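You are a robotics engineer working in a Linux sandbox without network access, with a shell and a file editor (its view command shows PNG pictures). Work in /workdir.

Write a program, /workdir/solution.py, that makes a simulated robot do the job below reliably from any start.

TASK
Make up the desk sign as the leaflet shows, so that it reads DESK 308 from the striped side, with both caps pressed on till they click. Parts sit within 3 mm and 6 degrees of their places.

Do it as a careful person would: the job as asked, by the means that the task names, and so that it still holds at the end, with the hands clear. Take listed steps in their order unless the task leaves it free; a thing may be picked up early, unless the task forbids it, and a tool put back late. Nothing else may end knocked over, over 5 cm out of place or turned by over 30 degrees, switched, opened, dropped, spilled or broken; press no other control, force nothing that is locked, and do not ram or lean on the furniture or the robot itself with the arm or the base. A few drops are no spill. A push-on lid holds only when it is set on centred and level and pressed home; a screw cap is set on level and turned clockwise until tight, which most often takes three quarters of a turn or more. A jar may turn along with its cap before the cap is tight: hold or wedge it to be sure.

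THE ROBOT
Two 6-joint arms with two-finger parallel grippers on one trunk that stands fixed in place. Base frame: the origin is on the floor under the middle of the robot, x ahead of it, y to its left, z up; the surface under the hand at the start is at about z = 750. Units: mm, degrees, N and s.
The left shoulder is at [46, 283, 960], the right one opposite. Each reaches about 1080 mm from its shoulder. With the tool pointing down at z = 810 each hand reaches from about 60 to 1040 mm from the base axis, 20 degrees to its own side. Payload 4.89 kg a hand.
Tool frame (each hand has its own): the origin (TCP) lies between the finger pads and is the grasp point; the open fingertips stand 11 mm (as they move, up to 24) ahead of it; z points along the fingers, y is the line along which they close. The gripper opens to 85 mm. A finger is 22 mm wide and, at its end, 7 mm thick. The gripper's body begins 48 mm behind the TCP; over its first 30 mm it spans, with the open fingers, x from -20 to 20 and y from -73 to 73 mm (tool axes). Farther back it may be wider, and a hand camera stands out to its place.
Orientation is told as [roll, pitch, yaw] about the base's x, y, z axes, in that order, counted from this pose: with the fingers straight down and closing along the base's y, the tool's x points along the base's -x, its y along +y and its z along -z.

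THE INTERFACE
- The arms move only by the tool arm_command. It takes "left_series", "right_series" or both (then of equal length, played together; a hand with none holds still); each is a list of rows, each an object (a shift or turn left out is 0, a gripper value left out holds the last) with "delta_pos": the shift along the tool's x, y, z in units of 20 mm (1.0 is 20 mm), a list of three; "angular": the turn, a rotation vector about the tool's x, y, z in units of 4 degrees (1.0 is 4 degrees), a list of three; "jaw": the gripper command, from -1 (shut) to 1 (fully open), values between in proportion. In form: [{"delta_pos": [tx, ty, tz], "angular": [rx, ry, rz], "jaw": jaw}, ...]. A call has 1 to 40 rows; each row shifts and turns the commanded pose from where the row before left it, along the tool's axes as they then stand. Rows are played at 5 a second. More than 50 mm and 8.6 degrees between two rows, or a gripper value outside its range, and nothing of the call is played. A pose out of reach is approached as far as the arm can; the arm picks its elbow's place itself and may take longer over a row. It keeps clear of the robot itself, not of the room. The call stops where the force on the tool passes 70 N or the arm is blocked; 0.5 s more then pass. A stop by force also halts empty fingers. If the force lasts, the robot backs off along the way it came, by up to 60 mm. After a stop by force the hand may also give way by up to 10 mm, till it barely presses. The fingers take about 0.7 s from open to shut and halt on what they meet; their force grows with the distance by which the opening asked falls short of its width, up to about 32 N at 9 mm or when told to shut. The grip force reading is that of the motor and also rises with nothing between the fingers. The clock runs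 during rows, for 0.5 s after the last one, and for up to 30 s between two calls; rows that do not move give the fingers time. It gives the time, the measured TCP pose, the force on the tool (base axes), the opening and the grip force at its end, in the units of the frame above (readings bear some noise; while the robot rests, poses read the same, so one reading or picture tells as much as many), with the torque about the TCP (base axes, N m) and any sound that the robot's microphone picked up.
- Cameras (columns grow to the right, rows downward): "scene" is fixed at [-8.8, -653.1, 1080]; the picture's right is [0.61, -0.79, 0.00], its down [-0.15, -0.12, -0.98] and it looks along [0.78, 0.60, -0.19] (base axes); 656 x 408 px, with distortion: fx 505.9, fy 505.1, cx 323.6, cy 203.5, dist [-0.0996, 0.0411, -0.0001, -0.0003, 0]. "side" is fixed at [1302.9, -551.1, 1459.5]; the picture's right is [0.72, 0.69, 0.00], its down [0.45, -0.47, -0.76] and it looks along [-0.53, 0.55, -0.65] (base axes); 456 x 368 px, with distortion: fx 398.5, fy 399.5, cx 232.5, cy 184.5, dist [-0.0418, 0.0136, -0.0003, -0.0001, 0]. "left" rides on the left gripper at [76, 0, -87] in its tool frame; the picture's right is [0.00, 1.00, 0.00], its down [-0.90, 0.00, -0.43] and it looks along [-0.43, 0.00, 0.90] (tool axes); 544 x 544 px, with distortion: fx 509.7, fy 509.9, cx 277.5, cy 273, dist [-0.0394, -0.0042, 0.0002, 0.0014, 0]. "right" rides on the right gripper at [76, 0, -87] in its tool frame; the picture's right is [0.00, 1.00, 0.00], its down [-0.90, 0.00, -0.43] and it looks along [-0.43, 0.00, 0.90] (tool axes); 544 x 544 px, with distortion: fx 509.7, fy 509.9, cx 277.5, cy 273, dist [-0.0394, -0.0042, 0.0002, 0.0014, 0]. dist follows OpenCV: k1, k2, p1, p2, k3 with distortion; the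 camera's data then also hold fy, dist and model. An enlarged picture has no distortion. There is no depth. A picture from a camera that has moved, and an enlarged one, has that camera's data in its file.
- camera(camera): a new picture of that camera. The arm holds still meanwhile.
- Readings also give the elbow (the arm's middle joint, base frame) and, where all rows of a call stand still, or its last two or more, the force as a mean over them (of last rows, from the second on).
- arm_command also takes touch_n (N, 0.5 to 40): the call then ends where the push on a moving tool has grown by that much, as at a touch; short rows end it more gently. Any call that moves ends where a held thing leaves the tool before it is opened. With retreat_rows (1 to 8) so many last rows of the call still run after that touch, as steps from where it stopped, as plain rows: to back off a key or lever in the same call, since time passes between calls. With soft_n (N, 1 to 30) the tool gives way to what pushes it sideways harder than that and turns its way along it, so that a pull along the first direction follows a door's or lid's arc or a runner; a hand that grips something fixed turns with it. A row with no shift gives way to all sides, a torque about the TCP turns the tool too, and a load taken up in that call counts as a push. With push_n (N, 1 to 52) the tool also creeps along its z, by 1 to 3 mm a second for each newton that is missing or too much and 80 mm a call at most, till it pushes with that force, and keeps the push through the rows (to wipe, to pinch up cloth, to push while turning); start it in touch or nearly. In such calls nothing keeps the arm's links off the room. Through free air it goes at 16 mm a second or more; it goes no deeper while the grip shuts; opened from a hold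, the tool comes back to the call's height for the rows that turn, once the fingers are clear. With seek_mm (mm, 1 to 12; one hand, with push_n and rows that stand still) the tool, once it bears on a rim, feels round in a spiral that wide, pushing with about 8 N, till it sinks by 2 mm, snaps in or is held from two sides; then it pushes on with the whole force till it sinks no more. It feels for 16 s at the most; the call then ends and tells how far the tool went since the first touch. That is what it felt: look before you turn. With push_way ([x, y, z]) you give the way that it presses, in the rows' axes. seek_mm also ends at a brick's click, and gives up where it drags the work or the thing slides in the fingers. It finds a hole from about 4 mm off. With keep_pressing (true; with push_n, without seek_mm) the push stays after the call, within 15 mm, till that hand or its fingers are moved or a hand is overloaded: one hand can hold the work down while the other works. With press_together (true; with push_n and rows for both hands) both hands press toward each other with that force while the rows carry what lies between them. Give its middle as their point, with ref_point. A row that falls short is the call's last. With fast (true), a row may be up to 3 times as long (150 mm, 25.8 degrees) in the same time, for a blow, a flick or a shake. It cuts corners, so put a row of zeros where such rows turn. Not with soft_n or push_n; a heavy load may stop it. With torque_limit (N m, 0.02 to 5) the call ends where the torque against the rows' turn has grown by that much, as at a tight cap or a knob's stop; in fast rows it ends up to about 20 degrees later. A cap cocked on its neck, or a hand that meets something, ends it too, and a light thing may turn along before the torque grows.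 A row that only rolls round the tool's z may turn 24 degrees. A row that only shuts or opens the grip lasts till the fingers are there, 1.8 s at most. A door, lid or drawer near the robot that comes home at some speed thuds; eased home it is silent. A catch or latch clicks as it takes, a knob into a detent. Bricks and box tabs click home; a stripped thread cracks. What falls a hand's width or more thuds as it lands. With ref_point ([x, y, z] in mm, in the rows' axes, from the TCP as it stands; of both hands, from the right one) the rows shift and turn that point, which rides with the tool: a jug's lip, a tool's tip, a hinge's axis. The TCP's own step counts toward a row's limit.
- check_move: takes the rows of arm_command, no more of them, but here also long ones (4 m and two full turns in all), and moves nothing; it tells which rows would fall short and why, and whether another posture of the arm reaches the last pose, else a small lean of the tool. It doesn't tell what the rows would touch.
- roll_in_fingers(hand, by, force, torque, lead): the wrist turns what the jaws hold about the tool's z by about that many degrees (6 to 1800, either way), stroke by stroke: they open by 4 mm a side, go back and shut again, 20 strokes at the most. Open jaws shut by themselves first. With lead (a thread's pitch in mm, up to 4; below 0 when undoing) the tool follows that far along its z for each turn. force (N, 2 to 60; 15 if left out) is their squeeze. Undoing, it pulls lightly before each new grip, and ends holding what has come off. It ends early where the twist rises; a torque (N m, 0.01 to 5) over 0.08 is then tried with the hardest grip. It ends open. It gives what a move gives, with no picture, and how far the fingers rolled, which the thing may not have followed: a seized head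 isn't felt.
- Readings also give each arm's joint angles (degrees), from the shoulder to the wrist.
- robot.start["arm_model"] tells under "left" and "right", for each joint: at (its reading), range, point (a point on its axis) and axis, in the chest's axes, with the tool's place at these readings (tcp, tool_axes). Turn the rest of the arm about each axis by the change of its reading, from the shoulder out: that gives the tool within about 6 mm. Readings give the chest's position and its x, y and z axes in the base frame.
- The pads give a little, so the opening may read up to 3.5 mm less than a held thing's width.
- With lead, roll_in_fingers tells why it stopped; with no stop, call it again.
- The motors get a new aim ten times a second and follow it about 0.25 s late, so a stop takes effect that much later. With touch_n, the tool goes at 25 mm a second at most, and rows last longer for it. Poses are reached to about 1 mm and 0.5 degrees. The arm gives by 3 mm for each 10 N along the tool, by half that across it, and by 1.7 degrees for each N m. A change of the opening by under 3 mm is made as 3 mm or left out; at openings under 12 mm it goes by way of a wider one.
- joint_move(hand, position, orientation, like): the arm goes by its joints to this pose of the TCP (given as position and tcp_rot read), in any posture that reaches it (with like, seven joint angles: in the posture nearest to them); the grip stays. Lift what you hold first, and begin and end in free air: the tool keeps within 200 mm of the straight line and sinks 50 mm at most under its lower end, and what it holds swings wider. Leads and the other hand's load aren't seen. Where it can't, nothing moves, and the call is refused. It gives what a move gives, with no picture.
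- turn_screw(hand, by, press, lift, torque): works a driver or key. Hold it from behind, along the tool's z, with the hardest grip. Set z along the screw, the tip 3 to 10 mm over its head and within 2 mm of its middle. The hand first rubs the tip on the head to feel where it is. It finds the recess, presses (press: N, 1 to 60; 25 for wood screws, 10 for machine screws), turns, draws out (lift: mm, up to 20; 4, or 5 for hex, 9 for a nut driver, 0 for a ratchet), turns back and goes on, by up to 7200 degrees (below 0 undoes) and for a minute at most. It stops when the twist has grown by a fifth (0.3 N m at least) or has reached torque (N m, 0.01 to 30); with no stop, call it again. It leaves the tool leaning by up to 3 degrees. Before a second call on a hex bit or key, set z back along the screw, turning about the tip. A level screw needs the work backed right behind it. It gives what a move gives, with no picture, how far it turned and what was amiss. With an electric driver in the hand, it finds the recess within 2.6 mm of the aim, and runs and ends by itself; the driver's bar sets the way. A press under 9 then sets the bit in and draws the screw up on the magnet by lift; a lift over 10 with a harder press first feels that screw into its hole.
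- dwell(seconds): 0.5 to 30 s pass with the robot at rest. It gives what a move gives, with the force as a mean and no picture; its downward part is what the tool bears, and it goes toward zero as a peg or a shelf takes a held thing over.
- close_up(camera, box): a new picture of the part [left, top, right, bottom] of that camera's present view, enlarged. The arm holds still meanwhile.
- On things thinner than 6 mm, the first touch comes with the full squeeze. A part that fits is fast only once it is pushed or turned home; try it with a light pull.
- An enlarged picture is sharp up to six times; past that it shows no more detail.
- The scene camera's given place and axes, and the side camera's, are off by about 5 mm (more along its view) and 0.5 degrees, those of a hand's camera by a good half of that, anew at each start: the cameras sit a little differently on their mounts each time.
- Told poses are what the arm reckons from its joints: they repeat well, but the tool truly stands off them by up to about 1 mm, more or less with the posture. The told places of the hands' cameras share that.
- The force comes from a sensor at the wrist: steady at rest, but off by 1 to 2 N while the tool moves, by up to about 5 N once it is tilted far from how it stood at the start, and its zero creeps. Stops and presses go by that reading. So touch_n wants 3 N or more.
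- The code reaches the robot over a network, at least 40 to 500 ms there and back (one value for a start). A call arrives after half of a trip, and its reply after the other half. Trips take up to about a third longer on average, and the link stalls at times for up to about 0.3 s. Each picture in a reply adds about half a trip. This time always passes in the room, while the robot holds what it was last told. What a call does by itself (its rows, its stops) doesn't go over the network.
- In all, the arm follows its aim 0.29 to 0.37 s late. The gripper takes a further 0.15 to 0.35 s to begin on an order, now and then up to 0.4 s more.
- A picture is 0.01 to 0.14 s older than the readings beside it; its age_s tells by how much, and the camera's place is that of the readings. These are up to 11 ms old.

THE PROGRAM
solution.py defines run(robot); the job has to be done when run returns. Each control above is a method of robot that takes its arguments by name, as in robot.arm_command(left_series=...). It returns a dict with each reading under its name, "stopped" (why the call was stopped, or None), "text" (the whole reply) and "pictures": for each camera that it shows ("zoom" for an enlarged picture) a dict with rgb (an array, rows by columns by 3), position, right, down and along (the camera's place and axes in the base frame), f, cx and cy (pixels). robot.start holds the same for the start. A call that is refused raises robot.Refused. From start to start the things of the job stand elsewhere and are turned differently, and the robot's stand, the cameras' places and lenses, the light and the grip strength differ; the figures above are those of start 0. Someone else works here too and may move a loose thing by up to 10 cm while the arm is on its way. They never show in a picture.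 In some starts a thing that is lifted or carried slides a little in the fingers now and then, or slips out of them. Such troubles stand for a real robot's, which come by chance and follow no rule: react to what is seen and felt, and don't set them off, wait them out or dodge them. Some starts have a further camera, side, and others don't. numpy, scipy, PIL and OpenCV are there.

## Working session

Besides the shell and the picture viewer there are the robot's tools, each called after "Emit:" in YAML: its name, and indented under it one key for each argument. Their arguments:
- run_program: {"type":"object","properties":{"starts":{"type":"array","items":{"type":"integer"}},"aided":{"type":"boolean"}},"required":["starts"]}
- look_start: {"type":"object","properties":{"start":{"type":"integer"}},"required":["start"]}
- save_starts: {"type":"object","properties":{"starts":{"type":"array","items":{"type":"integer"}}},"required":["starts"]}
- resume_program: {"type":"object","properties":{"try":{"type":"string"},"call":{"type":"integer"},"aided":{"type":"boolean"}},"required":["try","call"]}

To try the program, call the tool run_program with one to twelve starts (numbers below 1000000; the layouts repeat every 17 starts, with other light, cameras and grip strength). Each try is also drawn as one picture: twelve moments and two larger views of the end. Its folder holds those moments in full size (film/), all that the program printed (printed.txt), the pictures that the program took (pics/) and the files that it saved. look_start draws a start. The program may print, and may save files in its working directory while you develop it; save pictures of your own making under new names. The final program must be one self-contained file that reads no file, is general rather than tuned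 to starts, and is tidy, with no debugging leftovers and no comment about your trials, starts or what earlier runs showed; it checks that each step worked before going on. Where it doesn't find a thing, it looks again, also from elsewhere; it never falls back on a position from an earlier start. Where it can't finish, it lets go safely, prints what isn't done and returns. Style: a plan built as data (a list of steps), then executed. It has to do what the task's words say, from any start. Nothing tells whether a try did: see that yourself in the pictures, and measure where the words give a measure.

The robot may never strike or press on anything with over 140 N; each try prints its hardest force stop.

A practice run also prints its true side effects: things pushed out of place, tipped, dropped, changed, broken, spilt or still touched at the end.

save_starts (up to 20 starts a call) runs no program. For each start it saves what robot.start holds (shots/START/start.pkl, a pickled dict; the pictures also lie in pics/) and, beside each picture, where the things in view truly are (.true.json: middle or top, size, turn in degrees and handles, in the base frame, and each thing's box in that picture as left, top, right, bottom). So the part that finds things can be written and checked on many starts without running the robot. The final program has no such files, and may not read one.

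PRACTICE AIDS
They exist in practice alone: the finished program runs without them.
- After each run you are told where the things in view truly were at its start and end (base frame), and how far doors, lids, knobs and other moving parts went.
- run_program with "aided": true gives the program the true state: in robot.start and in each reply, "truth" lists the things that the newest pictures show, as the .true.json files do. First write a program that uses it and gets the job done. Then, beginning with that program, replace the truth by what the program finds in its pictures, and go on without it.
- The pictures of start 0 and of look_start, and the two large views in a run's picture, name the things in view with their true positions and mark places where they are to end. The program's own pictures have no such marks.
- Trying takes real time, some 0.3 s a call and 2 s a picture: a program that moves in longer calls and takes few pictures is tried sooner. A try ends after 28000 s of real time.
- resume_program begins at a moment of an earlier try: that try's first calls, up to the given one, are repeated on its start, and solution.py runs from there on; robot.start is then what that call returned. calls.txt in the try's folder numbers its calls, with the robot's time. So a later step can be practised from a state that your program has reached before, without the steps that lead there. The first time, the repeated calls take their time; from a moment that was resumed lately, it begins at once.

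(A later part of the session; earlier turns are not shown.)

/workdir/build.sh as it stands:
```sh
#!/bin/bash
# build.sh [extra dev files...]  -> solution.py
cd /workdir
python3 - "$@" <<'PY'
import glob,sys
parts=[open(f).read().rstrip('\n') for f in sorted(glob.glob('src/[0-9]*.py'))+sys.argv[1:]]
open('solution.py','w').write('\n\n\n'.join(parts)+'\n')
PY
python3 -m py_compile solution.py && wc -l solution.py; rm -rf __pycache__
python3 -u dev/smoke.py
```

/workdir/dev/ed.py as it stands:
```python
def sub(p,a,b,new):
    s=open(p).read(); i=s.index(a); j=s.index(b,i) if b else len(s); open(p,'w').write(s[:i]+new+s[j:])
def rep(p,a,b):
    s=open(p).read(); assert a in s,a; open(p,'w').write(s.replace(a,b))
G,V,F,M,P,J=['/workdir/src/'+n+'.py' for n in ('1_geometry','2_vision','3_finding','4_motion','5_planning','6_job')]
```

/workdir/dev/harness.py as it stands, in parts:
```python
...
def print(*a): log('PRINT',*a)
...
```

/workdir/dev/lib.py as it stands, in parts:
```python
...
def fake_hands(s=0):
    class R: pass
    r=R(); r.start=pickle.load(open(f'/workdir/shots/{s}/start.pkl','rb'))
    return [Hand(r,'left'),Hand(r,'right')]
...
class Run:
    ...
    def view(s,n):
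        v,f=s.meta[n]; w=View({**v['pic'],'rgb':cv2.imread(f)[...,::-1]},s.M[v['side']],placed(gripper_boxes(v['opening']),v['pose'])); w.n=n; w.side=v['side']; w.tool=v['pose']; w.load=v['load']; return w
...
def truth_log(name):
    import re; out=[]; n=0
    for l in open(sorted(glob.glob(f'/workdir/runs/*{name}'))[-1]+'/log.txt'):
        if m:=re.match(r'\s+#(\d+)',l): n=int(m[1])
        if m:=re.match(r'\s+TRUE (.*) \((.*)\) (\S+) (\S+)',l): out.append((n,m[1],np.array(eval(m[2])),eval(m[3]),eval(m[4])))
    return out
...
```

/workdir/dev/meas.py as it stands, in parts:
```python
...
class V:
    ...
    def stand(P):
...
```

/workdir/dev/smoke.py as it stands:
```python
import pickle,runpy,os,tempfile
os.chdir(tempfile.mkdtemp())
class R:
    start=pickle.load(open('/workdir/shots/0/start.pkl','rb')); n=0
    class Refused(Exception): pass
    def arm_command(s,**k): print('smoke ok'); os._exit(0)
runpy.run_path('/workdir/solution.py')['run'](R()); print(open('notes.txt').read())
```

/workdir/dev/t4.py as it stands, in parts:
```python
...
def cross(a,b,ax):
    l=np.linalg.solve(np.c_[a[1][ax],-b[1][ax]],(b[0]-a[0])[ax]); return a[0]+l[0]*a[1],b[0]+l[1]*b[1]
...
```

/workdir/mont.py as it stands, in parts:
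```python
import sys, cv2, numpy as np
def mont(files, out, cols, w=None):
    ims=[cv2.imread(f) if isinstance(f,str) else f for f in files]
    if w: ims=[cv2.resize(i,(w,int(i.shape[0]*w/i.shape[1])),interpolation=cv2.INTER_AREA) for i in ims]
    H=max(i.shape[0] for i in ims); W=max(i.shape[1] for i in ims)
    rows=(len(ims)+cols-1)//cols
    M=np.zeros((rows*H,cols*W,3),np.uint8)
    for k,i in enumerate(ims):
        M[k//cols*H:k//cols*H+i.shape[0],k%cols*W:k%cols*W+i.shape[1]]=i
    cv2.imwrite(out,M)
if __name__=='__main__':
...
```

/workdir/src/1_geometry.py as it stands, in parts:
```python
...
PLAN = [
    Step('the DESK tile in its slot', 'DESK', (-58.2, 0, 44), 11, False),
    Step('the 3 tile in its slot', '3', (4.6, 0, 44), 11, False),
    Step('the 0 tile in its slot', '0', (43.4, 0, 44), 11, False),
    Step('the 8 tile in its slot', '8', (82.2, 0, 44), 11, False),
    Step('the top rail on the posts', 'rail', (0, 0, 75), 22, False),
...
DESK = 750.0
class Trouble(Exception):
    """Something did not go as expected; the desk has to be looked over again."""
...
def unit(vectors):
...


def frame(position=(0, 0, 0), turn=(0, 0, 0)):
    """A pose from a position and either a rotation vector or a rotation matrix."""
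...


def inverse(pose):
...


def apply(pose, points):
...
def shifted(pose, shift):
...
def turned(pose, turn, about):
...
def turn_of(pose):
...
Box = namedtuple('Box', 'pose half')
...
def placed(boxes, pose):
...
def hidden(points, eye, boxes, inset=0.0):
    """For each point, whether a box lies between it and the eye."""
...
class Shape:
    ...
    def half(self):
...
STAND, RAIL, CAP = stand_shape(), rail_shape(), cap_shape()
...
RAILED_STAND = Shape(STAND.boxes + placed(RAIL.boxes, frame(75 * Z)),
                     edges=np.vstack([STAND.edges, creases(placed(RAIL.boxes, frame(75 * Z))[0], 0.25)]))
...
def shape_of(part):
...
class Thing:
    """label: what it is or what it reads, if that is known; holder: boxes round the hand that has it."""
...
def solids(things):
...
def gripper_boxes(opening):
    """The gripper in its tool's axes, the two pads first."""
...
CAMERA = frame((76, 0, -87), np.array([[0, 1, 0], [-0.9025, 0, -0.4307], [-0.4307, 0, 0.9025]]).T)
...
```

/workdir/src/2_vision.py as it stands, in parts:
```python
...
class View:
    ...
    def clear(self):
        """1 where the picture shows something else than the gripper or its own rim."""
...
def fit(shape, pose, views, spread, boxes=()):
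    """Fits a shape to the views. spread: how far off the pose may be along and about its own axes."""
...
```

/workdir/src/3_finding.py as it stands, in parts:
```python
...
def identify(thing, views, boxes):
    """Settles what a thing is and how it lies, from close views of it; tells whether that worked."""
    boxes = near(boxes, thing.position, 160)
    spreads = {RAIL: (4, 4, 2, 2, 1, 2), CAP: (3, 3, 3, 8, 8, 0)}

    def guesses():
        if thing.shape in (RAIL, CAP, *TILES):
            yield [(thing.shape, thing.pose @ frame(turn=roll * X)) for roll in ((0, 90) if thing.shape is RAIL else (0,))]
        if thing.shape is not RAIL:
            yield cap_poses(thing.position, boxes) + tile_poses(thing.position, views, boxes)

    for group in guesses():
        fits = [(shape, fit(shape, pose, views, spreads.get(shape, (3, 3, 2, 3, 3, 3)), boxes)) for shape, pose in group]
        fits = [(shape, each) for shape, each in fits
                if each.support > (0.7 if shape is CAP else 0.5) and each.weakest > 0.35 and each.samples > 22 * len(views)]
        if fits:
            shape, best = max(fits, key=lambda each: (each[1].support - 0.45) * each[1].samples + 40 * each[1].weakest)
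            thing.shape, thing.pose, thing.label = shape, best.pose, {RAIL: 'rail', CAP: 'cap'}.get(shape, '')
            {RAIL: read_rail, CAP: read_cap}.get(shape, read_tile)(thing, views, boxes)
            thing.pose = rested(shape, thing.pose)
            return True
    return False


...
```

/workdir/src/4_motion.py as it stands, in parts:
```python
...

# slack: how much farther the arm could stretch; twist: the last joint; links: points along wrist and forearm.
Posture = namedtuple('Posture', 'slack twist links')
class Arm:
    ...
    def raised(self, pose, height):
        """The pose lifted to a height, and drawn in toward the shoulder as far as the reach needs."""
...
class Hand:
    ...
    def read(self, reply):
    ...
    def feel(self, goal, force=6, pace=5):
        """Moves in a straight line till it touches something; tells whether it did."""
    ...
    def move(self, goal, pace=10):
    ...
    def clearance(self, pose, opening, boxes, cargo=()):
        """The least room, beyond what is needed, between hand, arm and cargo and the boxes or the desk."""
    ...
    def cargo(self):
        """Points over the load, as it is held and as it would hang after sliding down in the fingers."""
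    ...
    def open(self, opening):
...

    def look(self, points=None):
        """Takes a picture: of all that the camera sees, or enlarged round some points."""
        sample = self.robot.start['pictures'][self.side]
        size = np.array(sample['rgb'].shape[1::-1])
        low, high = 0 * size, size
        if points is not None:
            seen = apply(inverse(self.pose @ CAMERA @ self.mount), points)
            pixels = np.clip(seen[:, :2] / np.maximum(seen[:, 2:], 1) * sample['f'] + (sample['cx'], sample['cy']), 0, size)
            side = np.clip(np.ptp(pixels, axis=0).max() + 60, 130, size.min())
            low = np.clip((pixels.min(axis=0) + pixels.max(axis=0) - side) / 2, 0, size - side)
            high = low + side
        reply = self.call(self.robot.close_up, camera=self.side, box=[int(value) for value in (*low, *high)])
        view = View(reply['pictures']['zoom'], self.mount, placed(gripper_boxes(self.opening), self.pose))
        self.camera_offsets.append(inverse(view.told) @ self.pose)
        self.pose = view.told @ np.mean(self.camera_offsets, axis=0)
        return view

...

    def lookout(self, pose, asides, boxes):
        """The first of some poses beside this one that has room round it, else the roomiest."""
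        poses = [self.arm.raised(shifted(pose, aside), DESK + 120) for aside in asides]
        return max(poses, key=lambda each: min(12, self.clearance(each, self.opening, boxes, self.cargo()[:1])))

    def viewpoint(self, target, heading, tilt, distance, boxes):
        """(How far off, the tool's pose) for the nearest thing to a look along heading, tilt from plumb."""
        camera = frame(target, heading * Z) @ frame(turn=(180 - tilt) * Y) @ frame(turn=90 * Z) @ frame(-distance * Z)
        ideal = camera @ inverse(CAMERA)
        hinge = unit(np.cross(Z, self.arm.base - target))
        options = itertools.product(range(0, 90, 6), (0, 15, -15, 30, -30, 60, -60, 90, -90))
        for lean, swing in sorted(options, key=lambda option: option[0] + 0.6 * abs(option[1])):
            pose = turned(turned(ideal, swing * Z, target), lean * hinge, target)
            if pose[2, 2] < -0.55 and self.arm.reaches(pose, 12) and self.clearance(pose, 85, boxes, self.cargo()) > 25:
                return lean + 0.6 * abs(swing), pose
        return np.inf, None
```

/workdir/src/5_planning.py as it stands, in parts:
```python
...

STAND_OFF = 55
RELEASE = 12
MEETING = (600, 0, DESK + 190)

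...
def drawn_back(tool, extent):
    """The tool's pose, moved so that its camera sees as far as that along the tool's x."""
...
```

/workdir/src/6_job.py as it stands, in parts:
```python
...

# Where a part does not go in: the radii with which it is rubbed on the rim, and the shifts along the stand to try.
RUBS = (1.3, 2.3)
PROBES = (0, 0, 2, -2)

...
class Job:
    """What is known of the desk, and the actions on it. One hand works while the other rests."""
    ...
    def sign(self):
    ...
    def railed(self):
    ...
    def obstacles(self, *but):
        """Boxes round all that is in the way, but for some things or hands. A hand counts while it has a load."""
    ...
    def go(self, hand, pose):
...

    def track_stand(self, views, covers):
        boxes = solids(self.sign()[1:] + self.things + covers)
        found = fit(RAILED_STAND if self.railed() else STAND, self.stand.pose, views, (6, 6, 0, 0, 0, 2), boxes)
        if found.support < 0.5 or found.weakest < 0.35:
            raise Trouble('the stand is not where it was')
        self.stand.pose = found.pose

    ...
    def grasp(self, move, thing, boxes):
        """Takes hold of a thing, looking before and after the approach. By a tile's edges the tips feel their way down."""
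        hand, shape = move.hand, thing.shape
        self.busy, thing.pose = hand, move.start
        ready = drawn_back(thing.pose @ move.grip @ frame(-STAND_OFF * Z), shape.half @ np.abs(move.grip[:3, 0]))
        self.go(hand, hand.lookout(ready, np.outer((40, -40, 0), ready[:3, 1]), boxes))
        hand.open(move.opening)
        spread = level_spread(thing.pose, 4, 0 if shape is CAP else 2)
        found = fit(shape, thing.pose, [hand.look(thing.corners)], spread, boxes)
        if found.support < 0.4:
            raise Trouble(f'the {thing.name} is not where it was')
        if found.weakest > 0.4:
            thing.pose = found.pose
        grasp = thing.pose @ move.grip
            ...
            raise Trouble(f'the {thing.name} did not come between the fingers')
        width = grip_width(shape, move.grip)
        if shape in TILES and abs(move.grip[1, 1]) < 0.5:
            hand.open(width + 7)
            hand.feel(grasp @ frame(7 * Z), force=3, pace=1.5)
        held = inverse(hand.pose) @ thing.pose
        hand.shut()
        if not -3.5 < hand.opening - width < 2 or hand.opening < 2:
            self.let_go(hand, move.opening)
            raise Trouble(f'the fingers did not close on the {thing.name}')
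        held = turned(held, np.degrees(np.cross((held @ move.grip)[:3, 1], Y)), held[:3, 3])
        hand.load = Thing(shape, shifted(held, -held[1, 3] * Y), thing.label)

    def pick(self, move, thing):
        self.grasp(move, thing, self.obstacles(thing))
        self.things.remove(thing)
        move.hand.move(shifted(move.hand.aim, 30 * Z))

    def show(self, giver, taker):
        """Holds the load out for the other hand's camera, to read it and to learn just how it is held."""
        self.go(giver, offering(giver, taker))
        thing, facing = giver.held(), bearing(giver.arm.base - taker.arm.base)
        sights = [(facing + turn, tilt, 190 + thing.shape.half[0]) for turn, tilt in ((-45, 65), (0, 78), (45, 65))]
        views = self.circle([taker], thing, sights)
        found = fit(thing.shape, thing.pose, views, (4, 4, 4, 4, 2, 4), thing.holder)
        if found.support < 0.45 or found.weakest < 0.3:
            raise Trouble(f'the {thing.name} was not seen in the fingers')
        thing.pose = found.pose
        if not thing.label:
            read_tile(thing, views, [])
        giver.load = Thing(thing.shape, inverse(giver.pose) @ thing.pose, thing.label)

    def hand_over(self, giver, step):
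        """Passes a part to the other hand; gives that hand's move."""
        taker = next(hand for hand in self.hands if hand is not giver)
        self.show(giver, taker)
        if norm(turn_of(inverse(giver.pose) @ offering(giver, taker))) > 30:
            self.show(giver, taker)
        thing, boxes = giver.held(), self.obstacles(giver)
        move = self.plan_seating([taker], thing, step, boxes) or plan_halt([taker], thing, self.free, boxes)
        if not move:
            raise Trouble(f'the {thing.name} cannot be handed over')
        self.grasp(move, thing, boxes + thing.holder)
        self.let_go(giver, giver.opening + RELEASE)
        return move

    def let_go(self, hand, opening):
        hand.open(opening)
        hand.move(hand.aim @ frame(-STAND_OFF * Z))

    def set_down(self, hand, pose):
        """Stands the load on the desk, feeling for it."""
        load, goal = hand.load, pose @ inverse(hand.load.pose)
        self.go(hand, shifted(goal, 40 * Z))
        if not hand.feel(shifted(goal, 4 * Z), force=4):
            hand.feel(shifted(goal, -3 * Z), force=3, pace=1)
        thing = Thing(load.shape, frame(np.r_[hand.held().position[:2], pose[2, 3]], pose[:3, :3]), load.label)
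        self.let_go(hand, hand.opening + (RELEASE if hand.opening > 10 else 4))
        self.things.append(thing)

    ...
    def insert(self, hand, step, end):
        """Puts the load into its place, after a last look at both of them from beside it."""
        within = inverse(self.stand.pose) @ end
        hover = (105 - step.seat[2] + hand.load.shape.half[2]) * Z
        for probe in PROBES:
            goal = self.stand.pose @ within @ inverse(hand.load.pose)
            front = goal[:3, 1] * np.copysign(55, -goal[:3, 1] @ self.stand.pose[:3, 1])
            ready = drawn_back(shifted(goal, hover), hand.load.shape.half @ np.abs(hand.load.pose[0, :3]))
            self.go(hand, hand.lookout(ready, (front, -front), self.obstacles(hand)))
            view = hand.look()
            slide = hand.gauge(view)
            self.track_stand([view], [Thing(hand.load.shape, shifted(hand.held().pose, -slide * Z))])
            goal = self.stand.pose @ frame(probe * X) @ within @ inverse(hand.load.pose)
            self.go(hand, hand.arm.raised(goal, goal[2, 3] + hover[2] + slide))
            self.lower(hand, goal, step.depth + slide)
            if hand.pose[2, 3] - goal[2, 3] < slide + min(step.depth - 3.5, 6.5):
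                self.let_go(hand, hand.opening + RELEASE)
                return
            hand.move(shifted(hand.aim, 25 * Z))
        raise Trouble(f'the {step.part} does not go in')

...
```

```bash
cd /workdir/dev && python3 - <<'E'
from ed import *
rep(F,'RAIL: (4, 4, 2, 2, 1, 2)','RAIL: (6, 6, 6, 2, 2, 2)')
sub(M,'    def lookout(self','    def viewpoint(','''    def sight(self, pose, points, boxes):
        """The share of the points that the camera would see from a pose, past boxes, fingers and load."""
        seen = apply(inverse(pose @ CAMERA), points)
        own = placed(gripper_boxes(self.opening) + solids(filter(None, [self.load])), pose)
        inside = (np.abs(seen[:, :2]) < 0.5 * seen[:, 2:]).all(axis=1)
        return np.mean(inside & ~hidden(points, (pose @ CAMERA)[:3, 3], boxes + own, 0.45))

    def lookout(self, pose, asides, points, boxes):
        """Of some poses beside this one, the first with room round it and a good sight of the points."""
        poses = [self.arm.raised(shifted(pose, aside), DESK + 120) for aside in asides]
        return max(poses, key=lambda each: (min(12, self.clearance(each, self.opening, boxes, self.cargo()[:1])),
                                            min(0.25, self.sight(each, points, boxes))))

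''')
rep(J,'np.outer((40, -40, 0), ready[:3, 1]), boxes))','np.outer((40, -40, 0), ready[:3, 1]), thing.corners, boxes))')
rep(J,'''            front = goal[:3, 1] * np.copysign(55, -goal[:3, 1] @ self.stand.pose[:3, 1])
            ready = drawn_back(shifted(goal, hover), hand.load.shape.half @ np.abs(hand.load.pose[0, :3]))
            self.go(hand, hand.lookout(ready, (front, -front), self.obstacles(hand)))
''','''            ready = drawn_back(shifted(goal, hover), hand.load.shape.half @ np.abs(hand.load.pose[0, :3]))
            asides = np.outer((-55, 55, -80, 80), goal[:3, 1] * np.copysign(1, goal[:3, 1] @ self.stand.pose[:3, 1]))
            self.go(hand, hand.lookout(ready, asides, apply(self.stand.pose, STAND.edges[:, :3]), self.obstacles(hand)))
''')
rep(J,'''        found = fit(RAILED_STAND if self.railed() else STAND, self.stand.pose, views, (6, 6, 0, 0, 0, 2), boxes)
''','''        spread = (6, 6, 0, 0, 0, 2 if len(views) > 1 else 0.4)
        found = fit(RAILED_STAND if self.railed() else STAND, self.stand.pose, views, spread, boxes)
''')
rep(J,'''    def track_stand(self, views, covers):
''','''    def track_stand(self, views, covers):
        """Trues the stand's pose. A single view tells little about how it is turned."""
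''')
E
cat > t29.py <<'E'
from lib import *
print(len(STAND.edges))
H={h.side:h for h in fake_hands()}
for s in range(79,91):
    name=f'027_start{s}'; r=Run(name); out=[]; railed=False
    for k,f in enumerate(r.d['fits']):
        if f[0] in('STAND','BLOCK') and len(f[2])==1 and f[3][0]==6:
            v=r.view(f[2][0]); B=[Box(*x) for x in f[4]]; sh=STAND if f[0]=='STAND' else RAILED_STAND
            h=H[v.side]; h.opening=r.meta[v.n][0]['opening']; h.load=Thing(shape_of(v.load[0]),v.load[1])
            si=h.sight(v.tool,apply(f[1],STAND.edges[:,:3]),B[:-1]+placed(STAND.boxes,f[1]))
            a=fit(sh,f[1],[v],(6,6,0,0,0,2),B); b=fit(sh,f[1],[v],(6,6,0,0,0,.4),B)
            out.append(f"{v.load[0][0]}:{si:.2f}/{b.samples}/{turn_of(inverse(f[1])@a.pose)[2]:.1f}>{turn_of(inverse(f[1])@b.pose)[2]:.1f}")
    print(s,*out[:8])
E
python3 t29.py
```

```text
628
79 D:0.41/266/-0.1>-0.1 3:0.34/214/-0.2>-0.2 0:0.49/302/0.2>0.2 8:0.39/234/0.0>0.0 r:0.39/233/-0.1>-0.1 c:0.18/170/-0.1>-0.1 c:0.37/262/0.1>0.1
80 D:0.36/232/-0.0>-0.0 3:0.42/282/-0.0>-0.0 0:0.49/301/0.0>0.0 8:0.39/233/-0.1>-0.1 r:0.38/231/-0.1>-0.1 c:0.16/145/0.0>0.0 c:0.34/431/-0.0>-0.0
81 D:0.34/184/-0.1>-0.1 3:0.22/123/-0.1>-0.1 0:0.39/240/-0.0>-0.0 8:0.26/146/-0.2>-0.0 r:0.11/57/-0.9>-0.9 r:0.14/38/2.0>-0.5 r:0.06/21/1.0>0.5 r:0.05/19/1.3>0.1
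82 D:0.46/273/0.1>0.1 3:0.36/188/-0.0>-0.0 0:0.38/280/-0.1>-0.1 8:0.32/201/0.0>0.0 r:0.12/62/-0.8>-0.7 c:0.25/180/0.1>0.1 c:0.13/148/0.1>0.1
83 D:0.42/266/0.4>0.4 3:0.34/217/0.0>0.0 0:0.49/303/-0.0>-0.0 8:0.39/235/-0.0>-0.0 r:0.38/240/-0.0>-0.0 c:0.17/171/-0.3>-0.3 c:0.26/206/-0.1>-0.2
84 D:0.46/276/-0.4>-0.4 3:0.37/204/-0.0>-0.0 0:0.40/206/0.4>0.4 8:0.37/238/0.1>0.1 r:0.35/215/0.0>0.0 c:0.22/145/-0.4>-0.4 c:0.18/135/-0.0>-0.0
85 D:0.40/238/0.0>0.0 3:0.34/210/-0.1>-0.1 0:0.40/224/-0.0>-0.0 0:0.40/228/-0.0>-0.0 8:0.39/234/0.0>0.0 r:0.38/225/0.0>0.0 c:0.23/165/-0.4>-0.4 c:0.54/374/-0.1>-0.1
86 D:0.47/278/0.1>0.1 3:0.37/204/0.0>0.0 0:0.41/224/-0.1>-0.1 8:0.38/233/0.1>0.1 r:0.36/214/-0.3>-0.3 c:0.21/211/-0.6>-0.6 c:0.26/231/-0.4>-0.3
87 D:0.46/276/0.0>0.0 3:0.37/201/0.1>0.1 0:0.40/225/0.1>0.1 8:0.29/185/0.0>0.0 r:0.38/144/-0.0>-0.1 c:0.25/224/-0.1>-0.1 c:0.07/116/0.4>0.4 c:0.22/245/-0.0>-0.0
88 D:0.46/277/-0.2>-0.2 3:0.37/205/0.1>0.1 0:0.41/244/0.0>0.0 8:0.24/157/0.3>0.3 r:0.36/186/-0.2>-0.2 c:0.21/190/-0.2>-0.2 c:0.34/309/-0.0>-0.0
89 D:0.33/208/0.0>0.0 3:0.37/243/-0.1>-0.1 0:0.43/261/-0.1>-0.1 8:0.38/229/-0.1>-0.1 r:0.34/231/-0.1>-0.1 c:0.21/199/0.1>0.1 c:0.20/182/-0.0>0.0
90 D:0.47/290/-0.2>-0.2 3:0.39/238/0.1>0.1 0:0.39/220/0.2>0.2 8:0.36/227/0.0>0.0 r:0.36/211/-0.1>-0.1 c:0.26/234/-0.1>-0.1 c:0.15/91/0.2>0.1
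```

```bash
cd /workdir/dev && sed -i 's/(6,6,0,0,0,.4)/(6,6,0,0,0,.1)/; s/range(79,91)/(81,82,83,84,86)/' t29.py && python3 t29.py
```

```text
628
81 D:0.34/184/-0.1>-0.1 3:0.22/123/-0.1>-0.1 0:0.39/240/-0.0>-0.0 8:0.26/149/-0.2>-0.0 r:0.11/57/-0.9>-0.1 r:0.14/37/2.0>-0.1 r:0.06/22/1.0>0.1 r:0.05/20/1.3>0.1
82 D:0.46/273/0.1>0.1 3:0.36/189/-0.0>-0.0 0:0.38/280/-0.1>-0.1 8:0.32/201/0.0>0.0 r:0.12/61/-0.8>-0.1 c:0.25/180/0.1>0.1 c:0.13/148/0.1>0.1
83 D:0.42/266/0.4>0.4 3:0.34/217/0.0>0.0 0:0.49/303/-0.0>-0.0 8:0.39/235/-0.0>-0.0 r:0.38/240/-0.0>-0.0 c:0.17/171/-0.3>-0.2 c:0.26/203/-0.1>-0.0
84 D:0.46/276/-0.4>-0.4 3:0.37/204/-0.0>-0.0 0:0.40/204/0.4>0.3 8:0.37/238/0.1>0.1 r:0.35/215/0.0>0.1 c:0.22/144/-0.4>-0.1 c:0.18/135/-0.0>-0.0
86 D:0.47/278/0.1>0.1 3:0.37/203/0.0>0.0 0:0.41/224/-0.1>-0.1 8:0.38/232/0.1>0.0 r:0.36/214/-0.3>-0.2 c:0.21/211/-0.6>-0.2 c:0.26/232/-0.4>-0.1
```

```bash
cd /workdir/dev && cat > t29.py <<'E'
from lib import *
for s in range(79,91):
    name=f'027_start{s}'; r=Run(name); out=[]
    for k,f in enumerate(r.d['fits']):
        if f[0] in('STAND','BLOCK') and len(f[2])==1 and f[3][0]==6:
            v=r.view(f[2][0])
            if v.load[0]!='rail': continue
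            held=v.tool@v.load[1]
            a=fit(RAIL,held,[v],(0,1,6,0,8,0)); d=inverse(held)@a.pose
            T=[t for t in truth_log(name) if t[1]=='top rail' and t[0]<=v.n][-1]
            out.append(f"z{d[2,3]:.1f} (true {T[2][2]-held[2,3]:.1f}) pitch {turn_of(d)[1]:.1f} (true {T[4]}) sup {a.support:.2f}|")
    print(s,*out[:8])
E
python3 t29.py
```

```text
79 z2.1 (true 0.1) pitch 0.4 (true 0) sup 1.00|
80 z0.7 (true 0.2) pitch 0.5 (true 0) sup 0.96|
81 z4.4 (true 0.3) pitch -1.5 (true 0) sup 1.00| z2.3 (true 0.1) pitch -2.7 (true 3) sup 0.96| z3.4 (true 0.2) pitch -5.3 (true 5) sup 0.81| z-1.1 (true -1.0) pitch -3.4 (true 7) sup 0.89| z2.2 (true -0.6) pitch -1.1 (true 1) sup 0.78|
82 z11.8 (true 0.3) pitch -8.9 (true 1) sup 0.96|
83 z3.6 (true -0.3) pitch -3.6 (true 0) sup 0.96|
84 z6.4 (true -0.1) pitch 1.1 (true 0) sup 0.85|
85 z2.9 (true -0.2) pitch 0.1 (true 1) sup 1.00|
86 z-1.3 (true -0.1) pitch 2.7 (true 0) sup 0.97|
87 z0.7 (true -0.4) pitch -0.0 (true 0) sup 0.79|
88 z4.7 (true 0.2) pitch -2.7 (true 0) sup 1.00|
89 z2.5 (true -0.0) pitch 2.5 (true 0) sup 0.93|
90 z0.2 (true -0.2) pitch -2.0 (true 0) sup 1.00|
```

```bash
cd /workdir/dev && python3 - <<'E'
from ed import *
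rep(J,'2 if len(views) > 1 else 0.4)','2 if len(views) > 1 else 0.1)')
sub(J,'    def let_go(self, hand, opening):','    def set_down(','')
s=open(J).read()
s=s.replace('self.let_go(hand, hand.opening + RELEASE)','hand.let_go()').replace('self.let_go(giver, giver.opening + RELEASE)','giver.let_go()')
s=s.replace('self.let_go(hand, move.opening)','hand.let_go(move.opening - hand.opening)').replace('self.let_go(hand, hand.opening + (RELEASE if hand.opening > 10 else 4))','hand.let_go(RELEASE if hand.opening > 10 else 4)')
assert 'self.let_go' not in s
open(J,'w').write(s)
rep(P,'''STAND_OFF = 55
RELEASE = 12
''','')
rep(M,'''# slack: how much''','''# How far a hand stands back before and after a grip, and by how much its jaws open to let go.
STAND_OFF = 55
RELEASE = 12

# slack: how much''')
rep(M,'''    def look(self, points=None):''','''    def let_go(self, wider=RELEASE):
        self.open(self.opening + wider)
        self.move(self.aim @ frame(-STAND_OFF * Z))

    def lift(self):
        """Lifts the load clear. If something holds it back, it is put back and let go."""
        start, name = self.aim, self.load.name
        if self.feel(shifted(start, 30 * Z), force=9):
            self.move(start)
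            self.let_go()
            raise Trouble(f'the {name} is stuck')

    def look(self, points=None):''')
sub(J,'    def pick(self, move, thing):','    def show(','''    def pick(self, move, thing):
        """Picks a thing up. A slanting rail is first levelled about its higher end, lest it bind on a pin."""
        self.grasp(move, thing, self.obstacles(thing))
        self.things.remove(thing)
        if thing.shape is RAIL and abs(thing.pose[2, 0]) > 0.01:
            rise = thing.pose[:3, 0] * np.sign(thing.pose[2, 0])
            turn = np.degrees(np.cross(rise, unit(rise * (1, 1, 0))))
            move.hand.feel(turned(move.hand.aim, turn, thing.position + RAIL.half[0] * rise), force=9, pace=2)
        move.hand.lift()

''')
rep(J,'''            hand.move(shifted(hand.aim, 25 * Z))
''','''            hand.lift()
''')
rep(J,'''        for probe in PROBES:
''','''        for probe in PROBES[:1] if hand.load.shape is RAIL else PROBES:
''')
rep(J,'''# Where a part does not go in: the radii with which it is rubbed on the rim, and the shifts along the stand to try.
''','''# Where a part does not go in: the radii with which it is rubbed on the rim, and the shifts along the stand to try.
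# The rail tips in the fingers when it misses a pin, so it is put down and picked up anew instead.
''')
E
cat > x_jam.py <<'E'
# experiment: miss one pin with the rail on the first try
_lower0=Job.lower; _jam=[]
def lower(self,hand,goal,entry):
    if hand.load.shape is RAIL and not _jam:
        _jam.append(1); r=np.random.default_rng(int(np.asarray(hand.robot.start['pictures']['left']['rgb']).sum()))
        goal=turned(goal,r.choice((-1,1))*r.uniform(1.0,1.6)*Z,apply(self.stand.pose,r.choice((-110,110))*X))
    _lower0(self,hand,goal,entry)
Job.lower=lower
PLAN[:]=[PLAN[0],PLAN[3],PLAN[4],PLAN[5]]
E
cd .. && ./build.sh dev/x_jam.py dev/harness.py; dev/lg 027_start85 1 3000 'XX' | grep -n "TRUE top rail\|NOTE" | sed -n 8,45p | cut -c1-90
```

```text
1913 solution.py
smoke ok
598:598:NOTE TROUBLE in insert the 0 tile slipped out of the fingers
803:803:NOTE hand_over
808:808:NOTE heard thud
810:810:NOTE TROUBLE in insert the 0 tile slipped out of the fingers
999:999:NOTE set_down
1213:1213:NOTE TROUBLE in pick the rail slipped out of the fingers
1323:1323: TRUE top rail (706.0 -309.0 757.0) 66.0 0
1326:1326: TRUE top rail (706.0 -309.0 787.0) 66.0 0
1330:1330:NOTE heard thud
1331:1331: TRUE top rail (729.0 -313.0 757.0) 66.0 180
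1332:1332:NOTE TROUBLE in insert the rail slipped out of the fingers
1440:1440: TRUE top rail (730.0 -313.0 757.0) 66.0 180
1443:1443: TRUE top rail (730.0 -313.0 787.0) 66.0 180
1448:1448: TRUE top rail (646.0 13.0 927.0) 180.0 135
1468:1468: TRUE top rail (646.0 13.0 926.0) 180.0 135
1473:1473:NOTE hand_over
1477:1477: TRUE top rail (641.0 319.0 797.0) -180.0 91
1479:1479: TRUE top rail (642.0 319.0 761.0) -180.0 91
1481:1481: TRUE top rail (642.0 319.0 758.0) -180.0 90
1485:1485:NOTE set_down
1515:1515: TRUE top rail (642.0 318.0 788.0) -180.0 91
1520:1520: TRUE top rail (645.0 16.0 924.0) -177.0 45
1526:1526: TRUE top rail (645.0 16.0 923.0) -177.0 46
1527:1527: TRUE top rail (645.0 16.0 924.0) -177.0 46
1544:1544: TRUE top rail (645.0 16.0 923.0) -177.0 45
1547:1547:NOTE hand_over
1551:1551: TRUE top rail (574.0 -6.0 929.0) -131.0 1
1560:1560: TRUE top rail (660.0 10.0 862.0) -130.0 1
1563:1563: TRUE top rail (660.0 10.0 850.0) -131.0 1
1565:1565: TRUE top rail (660.0 10.0 849.0) -131.0 1
1568:1568: TRUE top rail (661.0 10.0 850.0) -131.0 1
1571:1571: TRUE top rail (661.0 10.0 825.0) -131.0 0
1701:1701:NOTE heard thud
1703:1703:NOTE TROUBLE in insert the cap slipped out of the fingers
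```

Emit:
run_program:
  starts: [81,82,79,84]
  aided: true

```text
start 81: the program ran to its end; ended at 2186 s after 777 calls; force stops 0; side effects: none; picture: runs/028_start81/film.png
truly, at the start (base frame, mm): sign stand middle [890.0, -44.0, 795.0], turned 91.0 degrees; word tile middle [874.0, -367.0, 784.0], turned -94.0 degrees; number three tile middle [869.0, -442.0, 784.0], turned -94.0 degrees; number zero tile middle [835.0, 139.0, 784.0], turned -92.0 degrees; number eight tile middle [839.0, 249.0, 784.0], turned -92.0 degrees; top rail middle [683.0, -3.0, 757.0], turned -93.0 degrees; post cap middle [783.0, -117.0, 758.0], turned 51.0 degrees; post cap middle [774.0, 28.0, 758.0], turned -90.0 degrees; slotted block middle [874.0, -367.0, 759.0], turned -94.0 degrees; number six tile middle [879.0, -292.0, 784.0], turned -94.0 degrees; number five tile middle [837.0, 194.0, 784.0], turned -92.0 degrees; slotted block middle [837.0, 194.0, 759.0], turned -92.0 degrees
truly, at the end (base frame, mm): sign stand middle [890.0, -44.0, 795.0], turned 91.0 degrees; word tile middle [891.0, -102.0, 794.0], turned 91.0 degrees; number three tile middle [869.0, -442.0, 784.0], turned -94.0 degrees; number zero tile middle [834.0, 139.0, 784.0], turned -92.0 degrees; number eight tile middle [888.0, 39.0, 794.0], turned 91.0 degrees; top rail middle [893.0, -43.0, 840.0], turned -87.0 degrees; post cap middle [783.0, -117.0, 758.0], turned 51.0 degrees; post cap middle [774.0, 28.0, 758.0], turned -90.0 degrees

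start 82: the program ran to its end; ended at 2160 s after 742 calls; force stops 0; side effects: none; picture: runs/028_start82/film.png
truly, at the start (base frame, mm): sign stand middle [852.0, 33.0, 795.0], turned 53.0 degrees; word tile middle [908.0, -292.0, 784.0], turned -94.0 degrees; number three tile middle [902.0, -367.0, 784.0], turned -94.0 degrees; number zero tile middle [809.0, 222.0, 784.0], turned -121.0 degrees; number eight tile middle [866.0, 316.0, 784.0], turned -121.0 degrees; top rail middle [638.0, 47.0, 757.0], turned 61.0 degrees; post cap middle [780.0, -132.0, 758.0], turned -90.0 degrees; post cap middle [936.0, -154.0, 758.0], turned 97.0 degrees; number six tile middle [914.0, -218.0, 784.0], turned -94.0 degrees; number five tile middle [838.0, 269.0, 784.0], turned -121.0 degrees; slotted block middle [908.0, -292.0, 759.0], turned -94.0 degrees; slotted block middle [838.0, 269.0, 759.0], turned -121.0 degrees
truly, at the end (base frame, mm): sign stand middle [851.0, 33.0, 795.0], turned 53.0 degrees; word tile middle [816.0, -14.0, 794.0], turned 53.0 degrees; number three tile middle [902.0, -367.0, 784.0], turned -94.0 degrees; number zero tile middle [809.0, 222.0, 784.0], turned -121.0 degrees; number eight tile middle [901.0, 99.0, 794.0], turned 53.0 degrees; top rail middle [850.0, 34.0, 840.0], turned 52.0 degrees; post cap middle [780.0, -132.0, 758.0], turned -90.0 degrees; post cap middle [936.0, -154.0, 758.0], turned 97.0 degrees

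start 79: the program ran to its end; ended at 1968 s after 749 calls; force stops 0; side effects: none; picture: runs/028_start79/film.png
truly, at the start (base frame, mm): sign stand middle [696.0, 112.0, 795.0], turned -106.0 degrees; word tile middle [862.0, -269.0, 784.0], turned -57.0 degrees; number three tile middle [903.0, -332.0, 784.0], turned -57.0 degrees; number zero tile middle [835.0, 157.0, 784.0], turned -103.0 degrees; number eight tile middle [859.0, 264.0, 784.0], turned -103.0 degrees; top rail middle [654.0, -179.0, 757.0], turned 136.0 degrees; post cap middle [750.0, -340.0, 758.0], turned 137.0 degrees; post cap middle [792.0, -424.0, 758.0], turned 97.0 degrees; number six tile middle [821.0, -206.0, 784.0], turned -57.0 degrees; slotted block middle [862.0, -269.0, 759.0], turned -57.0 degrees; number five tile middle [847.0, 211.0, 784.0], turned -103.0 degrees; slotted block middle [847.0, 211.0, 759.0], turned -103.0 degrees
truly, at the end (base frame, mm): sign stand middle [696.0, 112.0, 795.0], turned -106.0 degrees; word tile middle [712.0, 167.0, 794.0], turned -106.0 degrees; number three tile middle [903.0, -332.0, 784.0], turned -57.0 degrees; number zero tile middle [835.0, 157.0, 784.0], turned -103.0 degrees; number eight tile middle [672.0, 33.0, 794.0], turned -106.0 degrees; top rail middle [694.0, 112.0, 840.0], turned -105.0 degrees; post cap middle [750.0, -340.0, 758.0], turned 137.0 degrees; post cap middle [792.0, -424.0, 758.0], turned 97.0 degrees

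start 84: the program ran to its end; ended at 453 s after 220 calls; force stops 0; side effects: none; picture: runs/028_start84/film.png
truly, at the start (base frame, mm): sign stand middle [676.0, 7.0, 795.0], turned 64.0 degrees; word tile middle [793.0, -310.0, 784.0], turned -55.0 degrees; number three tile middle [836.0, -371.0, 784.0], turned -55.0 degrees; number zero tile middle [878.0, 162.0, 784.0], turned -61.0 degrees; number eight tile middle [825.0, 258.0, 784.0], turned -61.0 degrees; top rail middle [955.0, 196.0, 757.0], turned 98.0 degrees; post cap middle [913.0, -224.0, 758.0], turned 89.0 degrees; post cap middle [864.0, -81.0, 758.0], turned 179.0 degrees; number five tile middle [852.0, 210.0, 784.0], turned -61.0 degrees; slotted block middle [852.0, 210.0, 759.0], turned -61.0 degrees; number six tile middle [750.0, -248.0, 784.0], turned -55.0 degrees; slotted block middle [793.0, -310.0, 759.0], turned -55.0 degrees
truly, at the end (base frame, mm): sign stand middle [675.0, 7.0, 795.0], turned 64.0 degrees; word tile middle [650.0, -45.0, 794.0], turned 64.0 degrees; number three tile middle [836.0, -371.0, 784.0], turned -55.0 degrees; number zero tile middle [878.0, 162.0, 784.0], turned -61.0 degrees; number eight tile middle [710.0, 81.0, 794.0], turned 65.0 degrees; top rail middle [675.0, 7.0, 825.0], turned -116.0 degrees; post cap middle [913.0, -224.0, 758.0], turned 89.0 degrees; post cap middle [628.0, -92.0, 840.0], turned -178.0 degrees
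```

```bash
cd /workdir; W=500 dev/nt 028; ls runs/028_start79/pics | wc -l; n=$(grep -n "NOTE TROUBLE in pick" runs/028_start79/log.txt | head -1 | cut -d: -f1); dev/lg 028_start79 $((n-32)) $n 'PIC\|TRUE \(word\|number\|post\|slot\)'
```

```text
== 79
253s grasp rail did not come between fingers|391s insert rail is stuck|486s drag rail cannot be got at where it is|602s drag rail cannot be got at where it is|716s drag rail cannot be got at where it is|841s drag rail cannot be got at where it is|961s drag rail cannot be got at where it is|1083s drag rail cannot be got at where it is|1207s drag rail cannot be got at where it is|1328s drag rail cannot be got at where it is|1449s drag rail cannot be got at where it is|1574s drag rail cannot be got

== 81
237s set_down|370s insert rail is stuck|476s drag rail cannot be got at where it is|605s drag rail cannot be got at where it is|733s drag rail cannot be got at where it is|864s drag rail cannot be got at where it is|993s drag rail cannot be got at where it is|1122s drag rail cannot be got at where it is|1252s drag rail cannot be got at where it is|1416s pick rail is stuck|1516s drag rail cannot be got at where it is|1644s drag rail cannot be got at where it is|1771s drag rail cannot be got at wh

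== 82
311s insert rail is stuck|416s drag rail cannot be got at where it is|541s drag rail cannot be got at where it is|664s drag rail cannot be got at where it is|796s drag rail cannot be got at where it is|930s drag rail cannot be got at where it is|1065s drag rail cannot be got at where it is|1198s drag rail cannot be got at where it is|1332s drag rail cannot be got at where it is|1464s drag rail cannot be got at where it is|1598s drag rail cannot be got at where it is|1732s drag rail cannot be got

== 84
295s insert rail is stuck|END 452.4s undone 0|

666sed: invalid option -- '3'
Usage: sed [OPTION]... {script-only-if-no-other-script} [input-file]...

  -n, --quiet, --silent
                 suppress automatic printing of pattern space
      --debug
                 annotate program execution
  -e script, --expression=script
                 add the script to the commands to be executed
  -f script-file, --file=script-file
                 add the contents of script-file to the commands to be executed
  --follow-symlinks
                 follow symlinks when processing in place
  -i[SUFFIX], --in-place[=SUFFIX]
                 edit files in place (makes backup if SUFFIX supplied)
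  -l N, --line-length=N
                 specify the desired line-wrap length for the 'l' command
  --posix
                 disable all GNU extensions.
  -E, -r, --regexp-extended
                 use extended regular expressions in the script
                 (for portability use POSIX -E).
  -s, --separate
                 consider files as separate rather than as a single,
                 continuous long stream.
      --sandbox
                 operate in sandbox mode (disable e/r/w commands).
  -u, --unbuffered
                 load minimal amounts of data from the input files and flush
                 the output buffers more often
  -z, --null-data
                 separate lines by NUL characters
      --help     display this help and exit
      --version  output version information and exit

If no -e, --expression, -f, or --file option is given, then the first
non-option argument is taken as the sed script to interpret.  All
remaining arguments are names of input files; if no input files are
specified, then the standard input is read.

GNU sed home page: <https://www.gnu.org/software/sed/>.
General help using GNU software: <https://www.gnu.org/gethelp/>.
```

```bash
cd /workdir && n=$(grep -n "cannot be got" runs/028_start79/log.txt | head -1 | cut -d: -f1); dev/lg 028_start79 $((n-38)) $n '#\|TRUE \(word\|number\|post\|slot\)\|DIGIT\|block\|CAP\|mount' | cut -c1-130; n=$(grep -n "NOTE TROUBLE in pick" runs/028_start81/log.txt | head -1 | cut -d: -f1); dev/lg 028_start81 $((n-30)) $n 'PIC\|TRUE \(word\|number\|post\|slot\)'; n=$(grep -n "rail is stuck" runs/028_start84/log.txt | head -1 | cut -d: -f1); dev/lg 028_start84 $((n-22)) $n 'PIC\|TRUE \(word\|number\|post\|slot\)'; n=$(grep -n "did not come" runs/028_start79/log.txt | head -1 | cut -d: -f1); dev/lg 028_start79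 $((n-10)) $n 'PIC\|TRUE \(word\|number\|post\|slot\)'
```

```text
526:<< survey cpu 34.1
527: thing < leaflet [1061.9 324 883 ][-72 0 -25]> [238.9 78 151 ]
534: thing <RAIL rail [693.2 111.8 839.2][74.4 -3.4 -0 ]> [118 8 7]
539:>> inspect the top rail on the posts 
545: fit171 STAND [234 236] [695.1 111.8 750 ][-106.5 0 0 ] d [-0.2 0.6 0 ] [0 0 -0] sup 0.89 0.87 n 751
546: fit172 RAIL [234 236] [695.1 111.7 822.4][-106.3 -0 0 ] d [0 0.1 -2.6] [0 -0 0.2] sup 0.35 0.29 n 209
547: fit173 RAIL [234 236] [693.8 112 840 ][-105.5 3.7 0.5] d [0.2 -1.3 4 ] [0.5 3.7 1 ] sup 0.92 0.89 n 293
548:<< inspect True cpu 0.4
549:>> advance the top rail on the posts
550:>> examine <RAIL rail [693.2 111.8 839.2][74.4 -3.4 -0 ]>
559: fit174 RAIL [238 240 242 244] [693.3 112.1 840.2][74.5 -3.7 0.5] d [0.3 -0 1 ] [0.5 -0.3 0 ] sup 0.84 0.77 n 758
560: fit175 RAIL [238 240 242 244] [693.1 112.1 840.2][74.8 -4 95.3] d [0.3 1 -0.1] [5.3 0.4 0.6] sup 0.55 0.50 n 631
561:<< examine True <RAIL rail [693.3 112.1 840.2][74.5 -3.7 0.5]> cpu 0.6
562:>> drag <RAIL rail [693.3 112.1 840.2][74.5 -3.7 0.5]>
563:NOTE TROUBLE in drag the rail cannot be got at where it is
1425: fit604 RAIL [504 506 508 510] [892 -43.4 839.9][92.5 3.7 0.4] d [0.5 -0.4 -0.5] [0.3 -0 0 ] sup 0.81 0.69 n 913
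1426: fit605 RAIL [504 506 508 510] [891.7 -43.4 839.3][92.6 3.6 86.7] d [0.6 -1.1 0 ] [-3.4 0.1 0.1] sup 0.49 0.45 n 912
1427:<< examine True <RAIL rail [892 -43.4 839.9][92.5 3.7 0.4]> cpu 0.6
1428:>> pick move(left grip [4.6 0 12.6][0 20 180] to [889.5 -43.3 825 ][91.4 0 0 ]) <RAIL rail [892 -43.4 839.9][92.5 3.7 0.4]>
1429:>> grasp move(left grip [4.6 0 12.6][0 20 180] to [889.5 -43.3 825 ][91.4 0 0 ]) <RAIL rail [892 -43.4 839.9][92.5 3.7 0.4]> 
1430: #511 t1389.8 r n27 [329.9 -483.0 1131.4] [-0.3 0.2 0.0] F [-1.0 -1.2 -0.3] w 85.1 0.1 
1431: #512 t1395.3 l n23 [923.8 71.0 933.5] [-0.5 -23.4 -87.3] F [-1.6 0.3 1.7] w 85.1 0.0 
1432: #513 t1397.2 l n1 -0.05882352941176472 [924.0 71.3 933.8] [-0.5 -23.4 -87.2] F [-1.5 0.2 1.7] w 40.3 0.0 
1434: fit606 RAIL [514] [891.9 -44.2 840 ][92.6 3.7 0.4] d [-0.8 0.1 0 ] [-0 0 0.1] sup 0.80 0.84 n 220
1435: #515 t1402.3 l n10 {touch_n: 7} [891.4 -16.3 902.2] [-0.5 -23.4 -87.2] F [-1.4 0.9 2.0] w 40.3 0.0 
1436: #516 t1405.4 l n11 {touch_n: 7} [892.3 -38.6 851.7] [-0.5 -23.4 -87.2] F [-1.4 0.4 1.5] w 40.3 0.0 
1437: #517 t1406.5 l n1 [892.4 -38.5 851.8] [-0.5 -23.4 -87.2] F [-1.3 0.3 1.5] w 40.3 0.1 
1439: fit607 RAIL [518] [891.8 -44.2 840 ][92.6 3.7 0.4] d [0 0.1 -0 ] [0 0 0] sup 0.93 0.93 n 60
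1440: #519 t1408.5 l n1 -1 [892.5 -38.5 851.8] [-0.5 -23.4 -87.2] F [-0.9 0.3 1.5] w 15.9 42.8 
1441: TRUE top rail (893.0 -43.0 840.0) -87.0 4
1442:<< grasp cpu 0.2
1443: #520 t1410.2 l n4 {touch_n: 9} [892.6 -38.9 852.4] [-0.7 -21.1 -87.4] F [0.4 -0.4 -2.0] w 15.9 42.7 STOP 4 touch
1445: TRUE top rail (893.0 -43.0 840.0) -88.0 4
1446: #521 t1411.5 l n6 {touch_n: 9} [892.4 -39.1 852.6] [-0.7 -21.1 -87.4] F [-1.7 -0.3 -2.1] w 15.9 43.0 STOP 3 touch
1448: TRUE top rail (892.0 -43.0 840.0) -88.0 4
1449: #522 t1412.8 l n2 [892.3 -39.1 852.5] [-0.6 -21.1 -87.4] F [-0.3 -2.9 0.6] w 15.9 43.0 
1450: #523 t1414.3 l n1 -0.34352941176470586 [892.5 -38.8 852.7] [-0.6 -21.1 -87.4] F [-1.2 -0.2 1.2] w 28.5 0.2 
1451: TRUE top rail (893.0 -43.0 840.0) -87.0 4
1452: #524 t1416.5 l n7 [891.5 -18.5 903.6] [-0.6 -21.1 -87.4] F [-1.5 -0.5 1.1] w 28.5 0.1 
1454:NOTE TROUBLE in pick the rail is stuck
310: #136 t276.1 l n3 [673.0 6.3 869.9] [0.1 -5.1 62.8] F [-0.2 0.3 -1.1] w 16.1 34.1 
311: #137 t277.9 l n19 {touch_n: 4} [673.4 6.6 865.8] [0.0 -4.6 63.1] F [-0.2 0.7 0.2] w 16.1 34.4 STOP 6 touch
312: TRUE top rail (674.0 8.0 846.0) -117.0 1
313: #138 t280.8 l n11 {push_n: 4} [673.8 6.5 863.9] [-0.1 -4.9 63.4] F [0.5 2.6 1.5] w 16.1 33.6 
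314: TRUE top rail (675.0 8.0 844.0) -117.0 2
315: #139 t282.5 l n15 {touch_n: 3} [673.9 6.7 859.9] [-0.1 -4.8 63.3] F [0.6 1.0 -1.6] w 16.1 34.0 STOP 5 touch
316: TRUE top rail (675.0 8.0 840.0) -117.0 4
317: #140 t285.9 l n13 {push_n: 4} [674.0 6.4 859.9] [-0.2 -5.2 63.5] F [1.5 2.5 1.9] w 16.1 33.9 
318: TRUE top rail (675.0 8.0 840.0) -116.0 4
319: #141 t287.1 l n13 {touch_n: 3} [674.0 6.4 859.9] [-0.2 -5.2 63.5] F [0.2 0.7 0.2] w 16.1 33.6 STOP 3 touch
320: #142 t288.8 l n14 {touch_n: 8} [673.8 6.6 859.9] [-0.3 -5.2 63.4] F [0.0 0.6 0.2] w 16.1 33.8 STOP 5 touch
321:<< lower cpu 0.0
322: #143 t289.9 l n6 {touch_n: 9} [672.5 6.2 859.9] [-0.2 -5.1 63.4] F [-2.6 -0.9 -5.3] w 16.1 34.1 STOP 3 touch
323: TRUE sign stand (675.0 7.0 795.0) 64.0 0
326: TRUE top rail (673.0 8.0 840.0) -117.0 4
327: #144 t291.1 l n2 [673.4 5.9 860.0] [-0.1 -5.1 63.8] F [-4.0 -2.0 -4.3] w 16.1 34.1 
328: TRUE top rail (674.0 8.0 840.0) -116.0 4
329: #145 t293.1 l n1 -0.33882352941176463 [673.5 5.8 860.0] [-0.1 -5.1 63.8] F [0.0 0.0 -0.2] w 28.3 0.0 
330: TRUE top rail (675.0 7.0 825.0) -116.0 0
331: #146 t295.2 l n7 [672.2 2.2 915.7] [-0.1 -5.1 63.3] F [-0.1 0.0 -1.0] w 28.3 0.0 
332:NOTE TROUBLE in insert the rail is stuck
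278: #125 t242.2 r n1 -0.05882352941176472 [631.1 -103.3 898.3] [0.2 -0.1 -43.3] F [0.1 -0.3 -0.1] w 39.6 0.0 
280: fit76 RAIL [126] [653.8 -178.8 757 ][136.6 -0 -0 ] d [-0.1 -0.9 -0 ] [0 0 0.1] sup 0.83 0.65 n 161
281: #127 t247.2 r n11 {touch_n: 7} [652.8 -179.3 829.6] [0.2 -0.1 -43.3] F [-0.1 0.1 0.0] w 39.6 0.1 
282: #128 t250.1 r n11 {touch_n: 7} [653.2 -179.1 775.1] [0.1 -0.1 -43.3] F [0.3 0.3 -0.1] w 39.6 0.0 
283: TRUE top rail (633.0 -100.0 757.0) 136.0 0
284: #129 t250.9 r n1 [653.2 -179.1 775.1] [0.2 -0.1 -43.3] F [0.2 -0.1 0.2] w 39.6 0.1 
286: fit77 RAIL [130] [652.2 -180.5 757 ][136.6 -0 -0 ] d [0 2.3 0 ] [0 0 0] sup 0.00 0.00 n 40
287: #131 t253.1 r n7 [653.2 -178.9 829.8] [-0.1 0.2 -43.3] F [0.1 0.0 -0.8] w 39.6 0.2 
288:NOTE TROUBLE in grasp the rail did not come between the fingers
```

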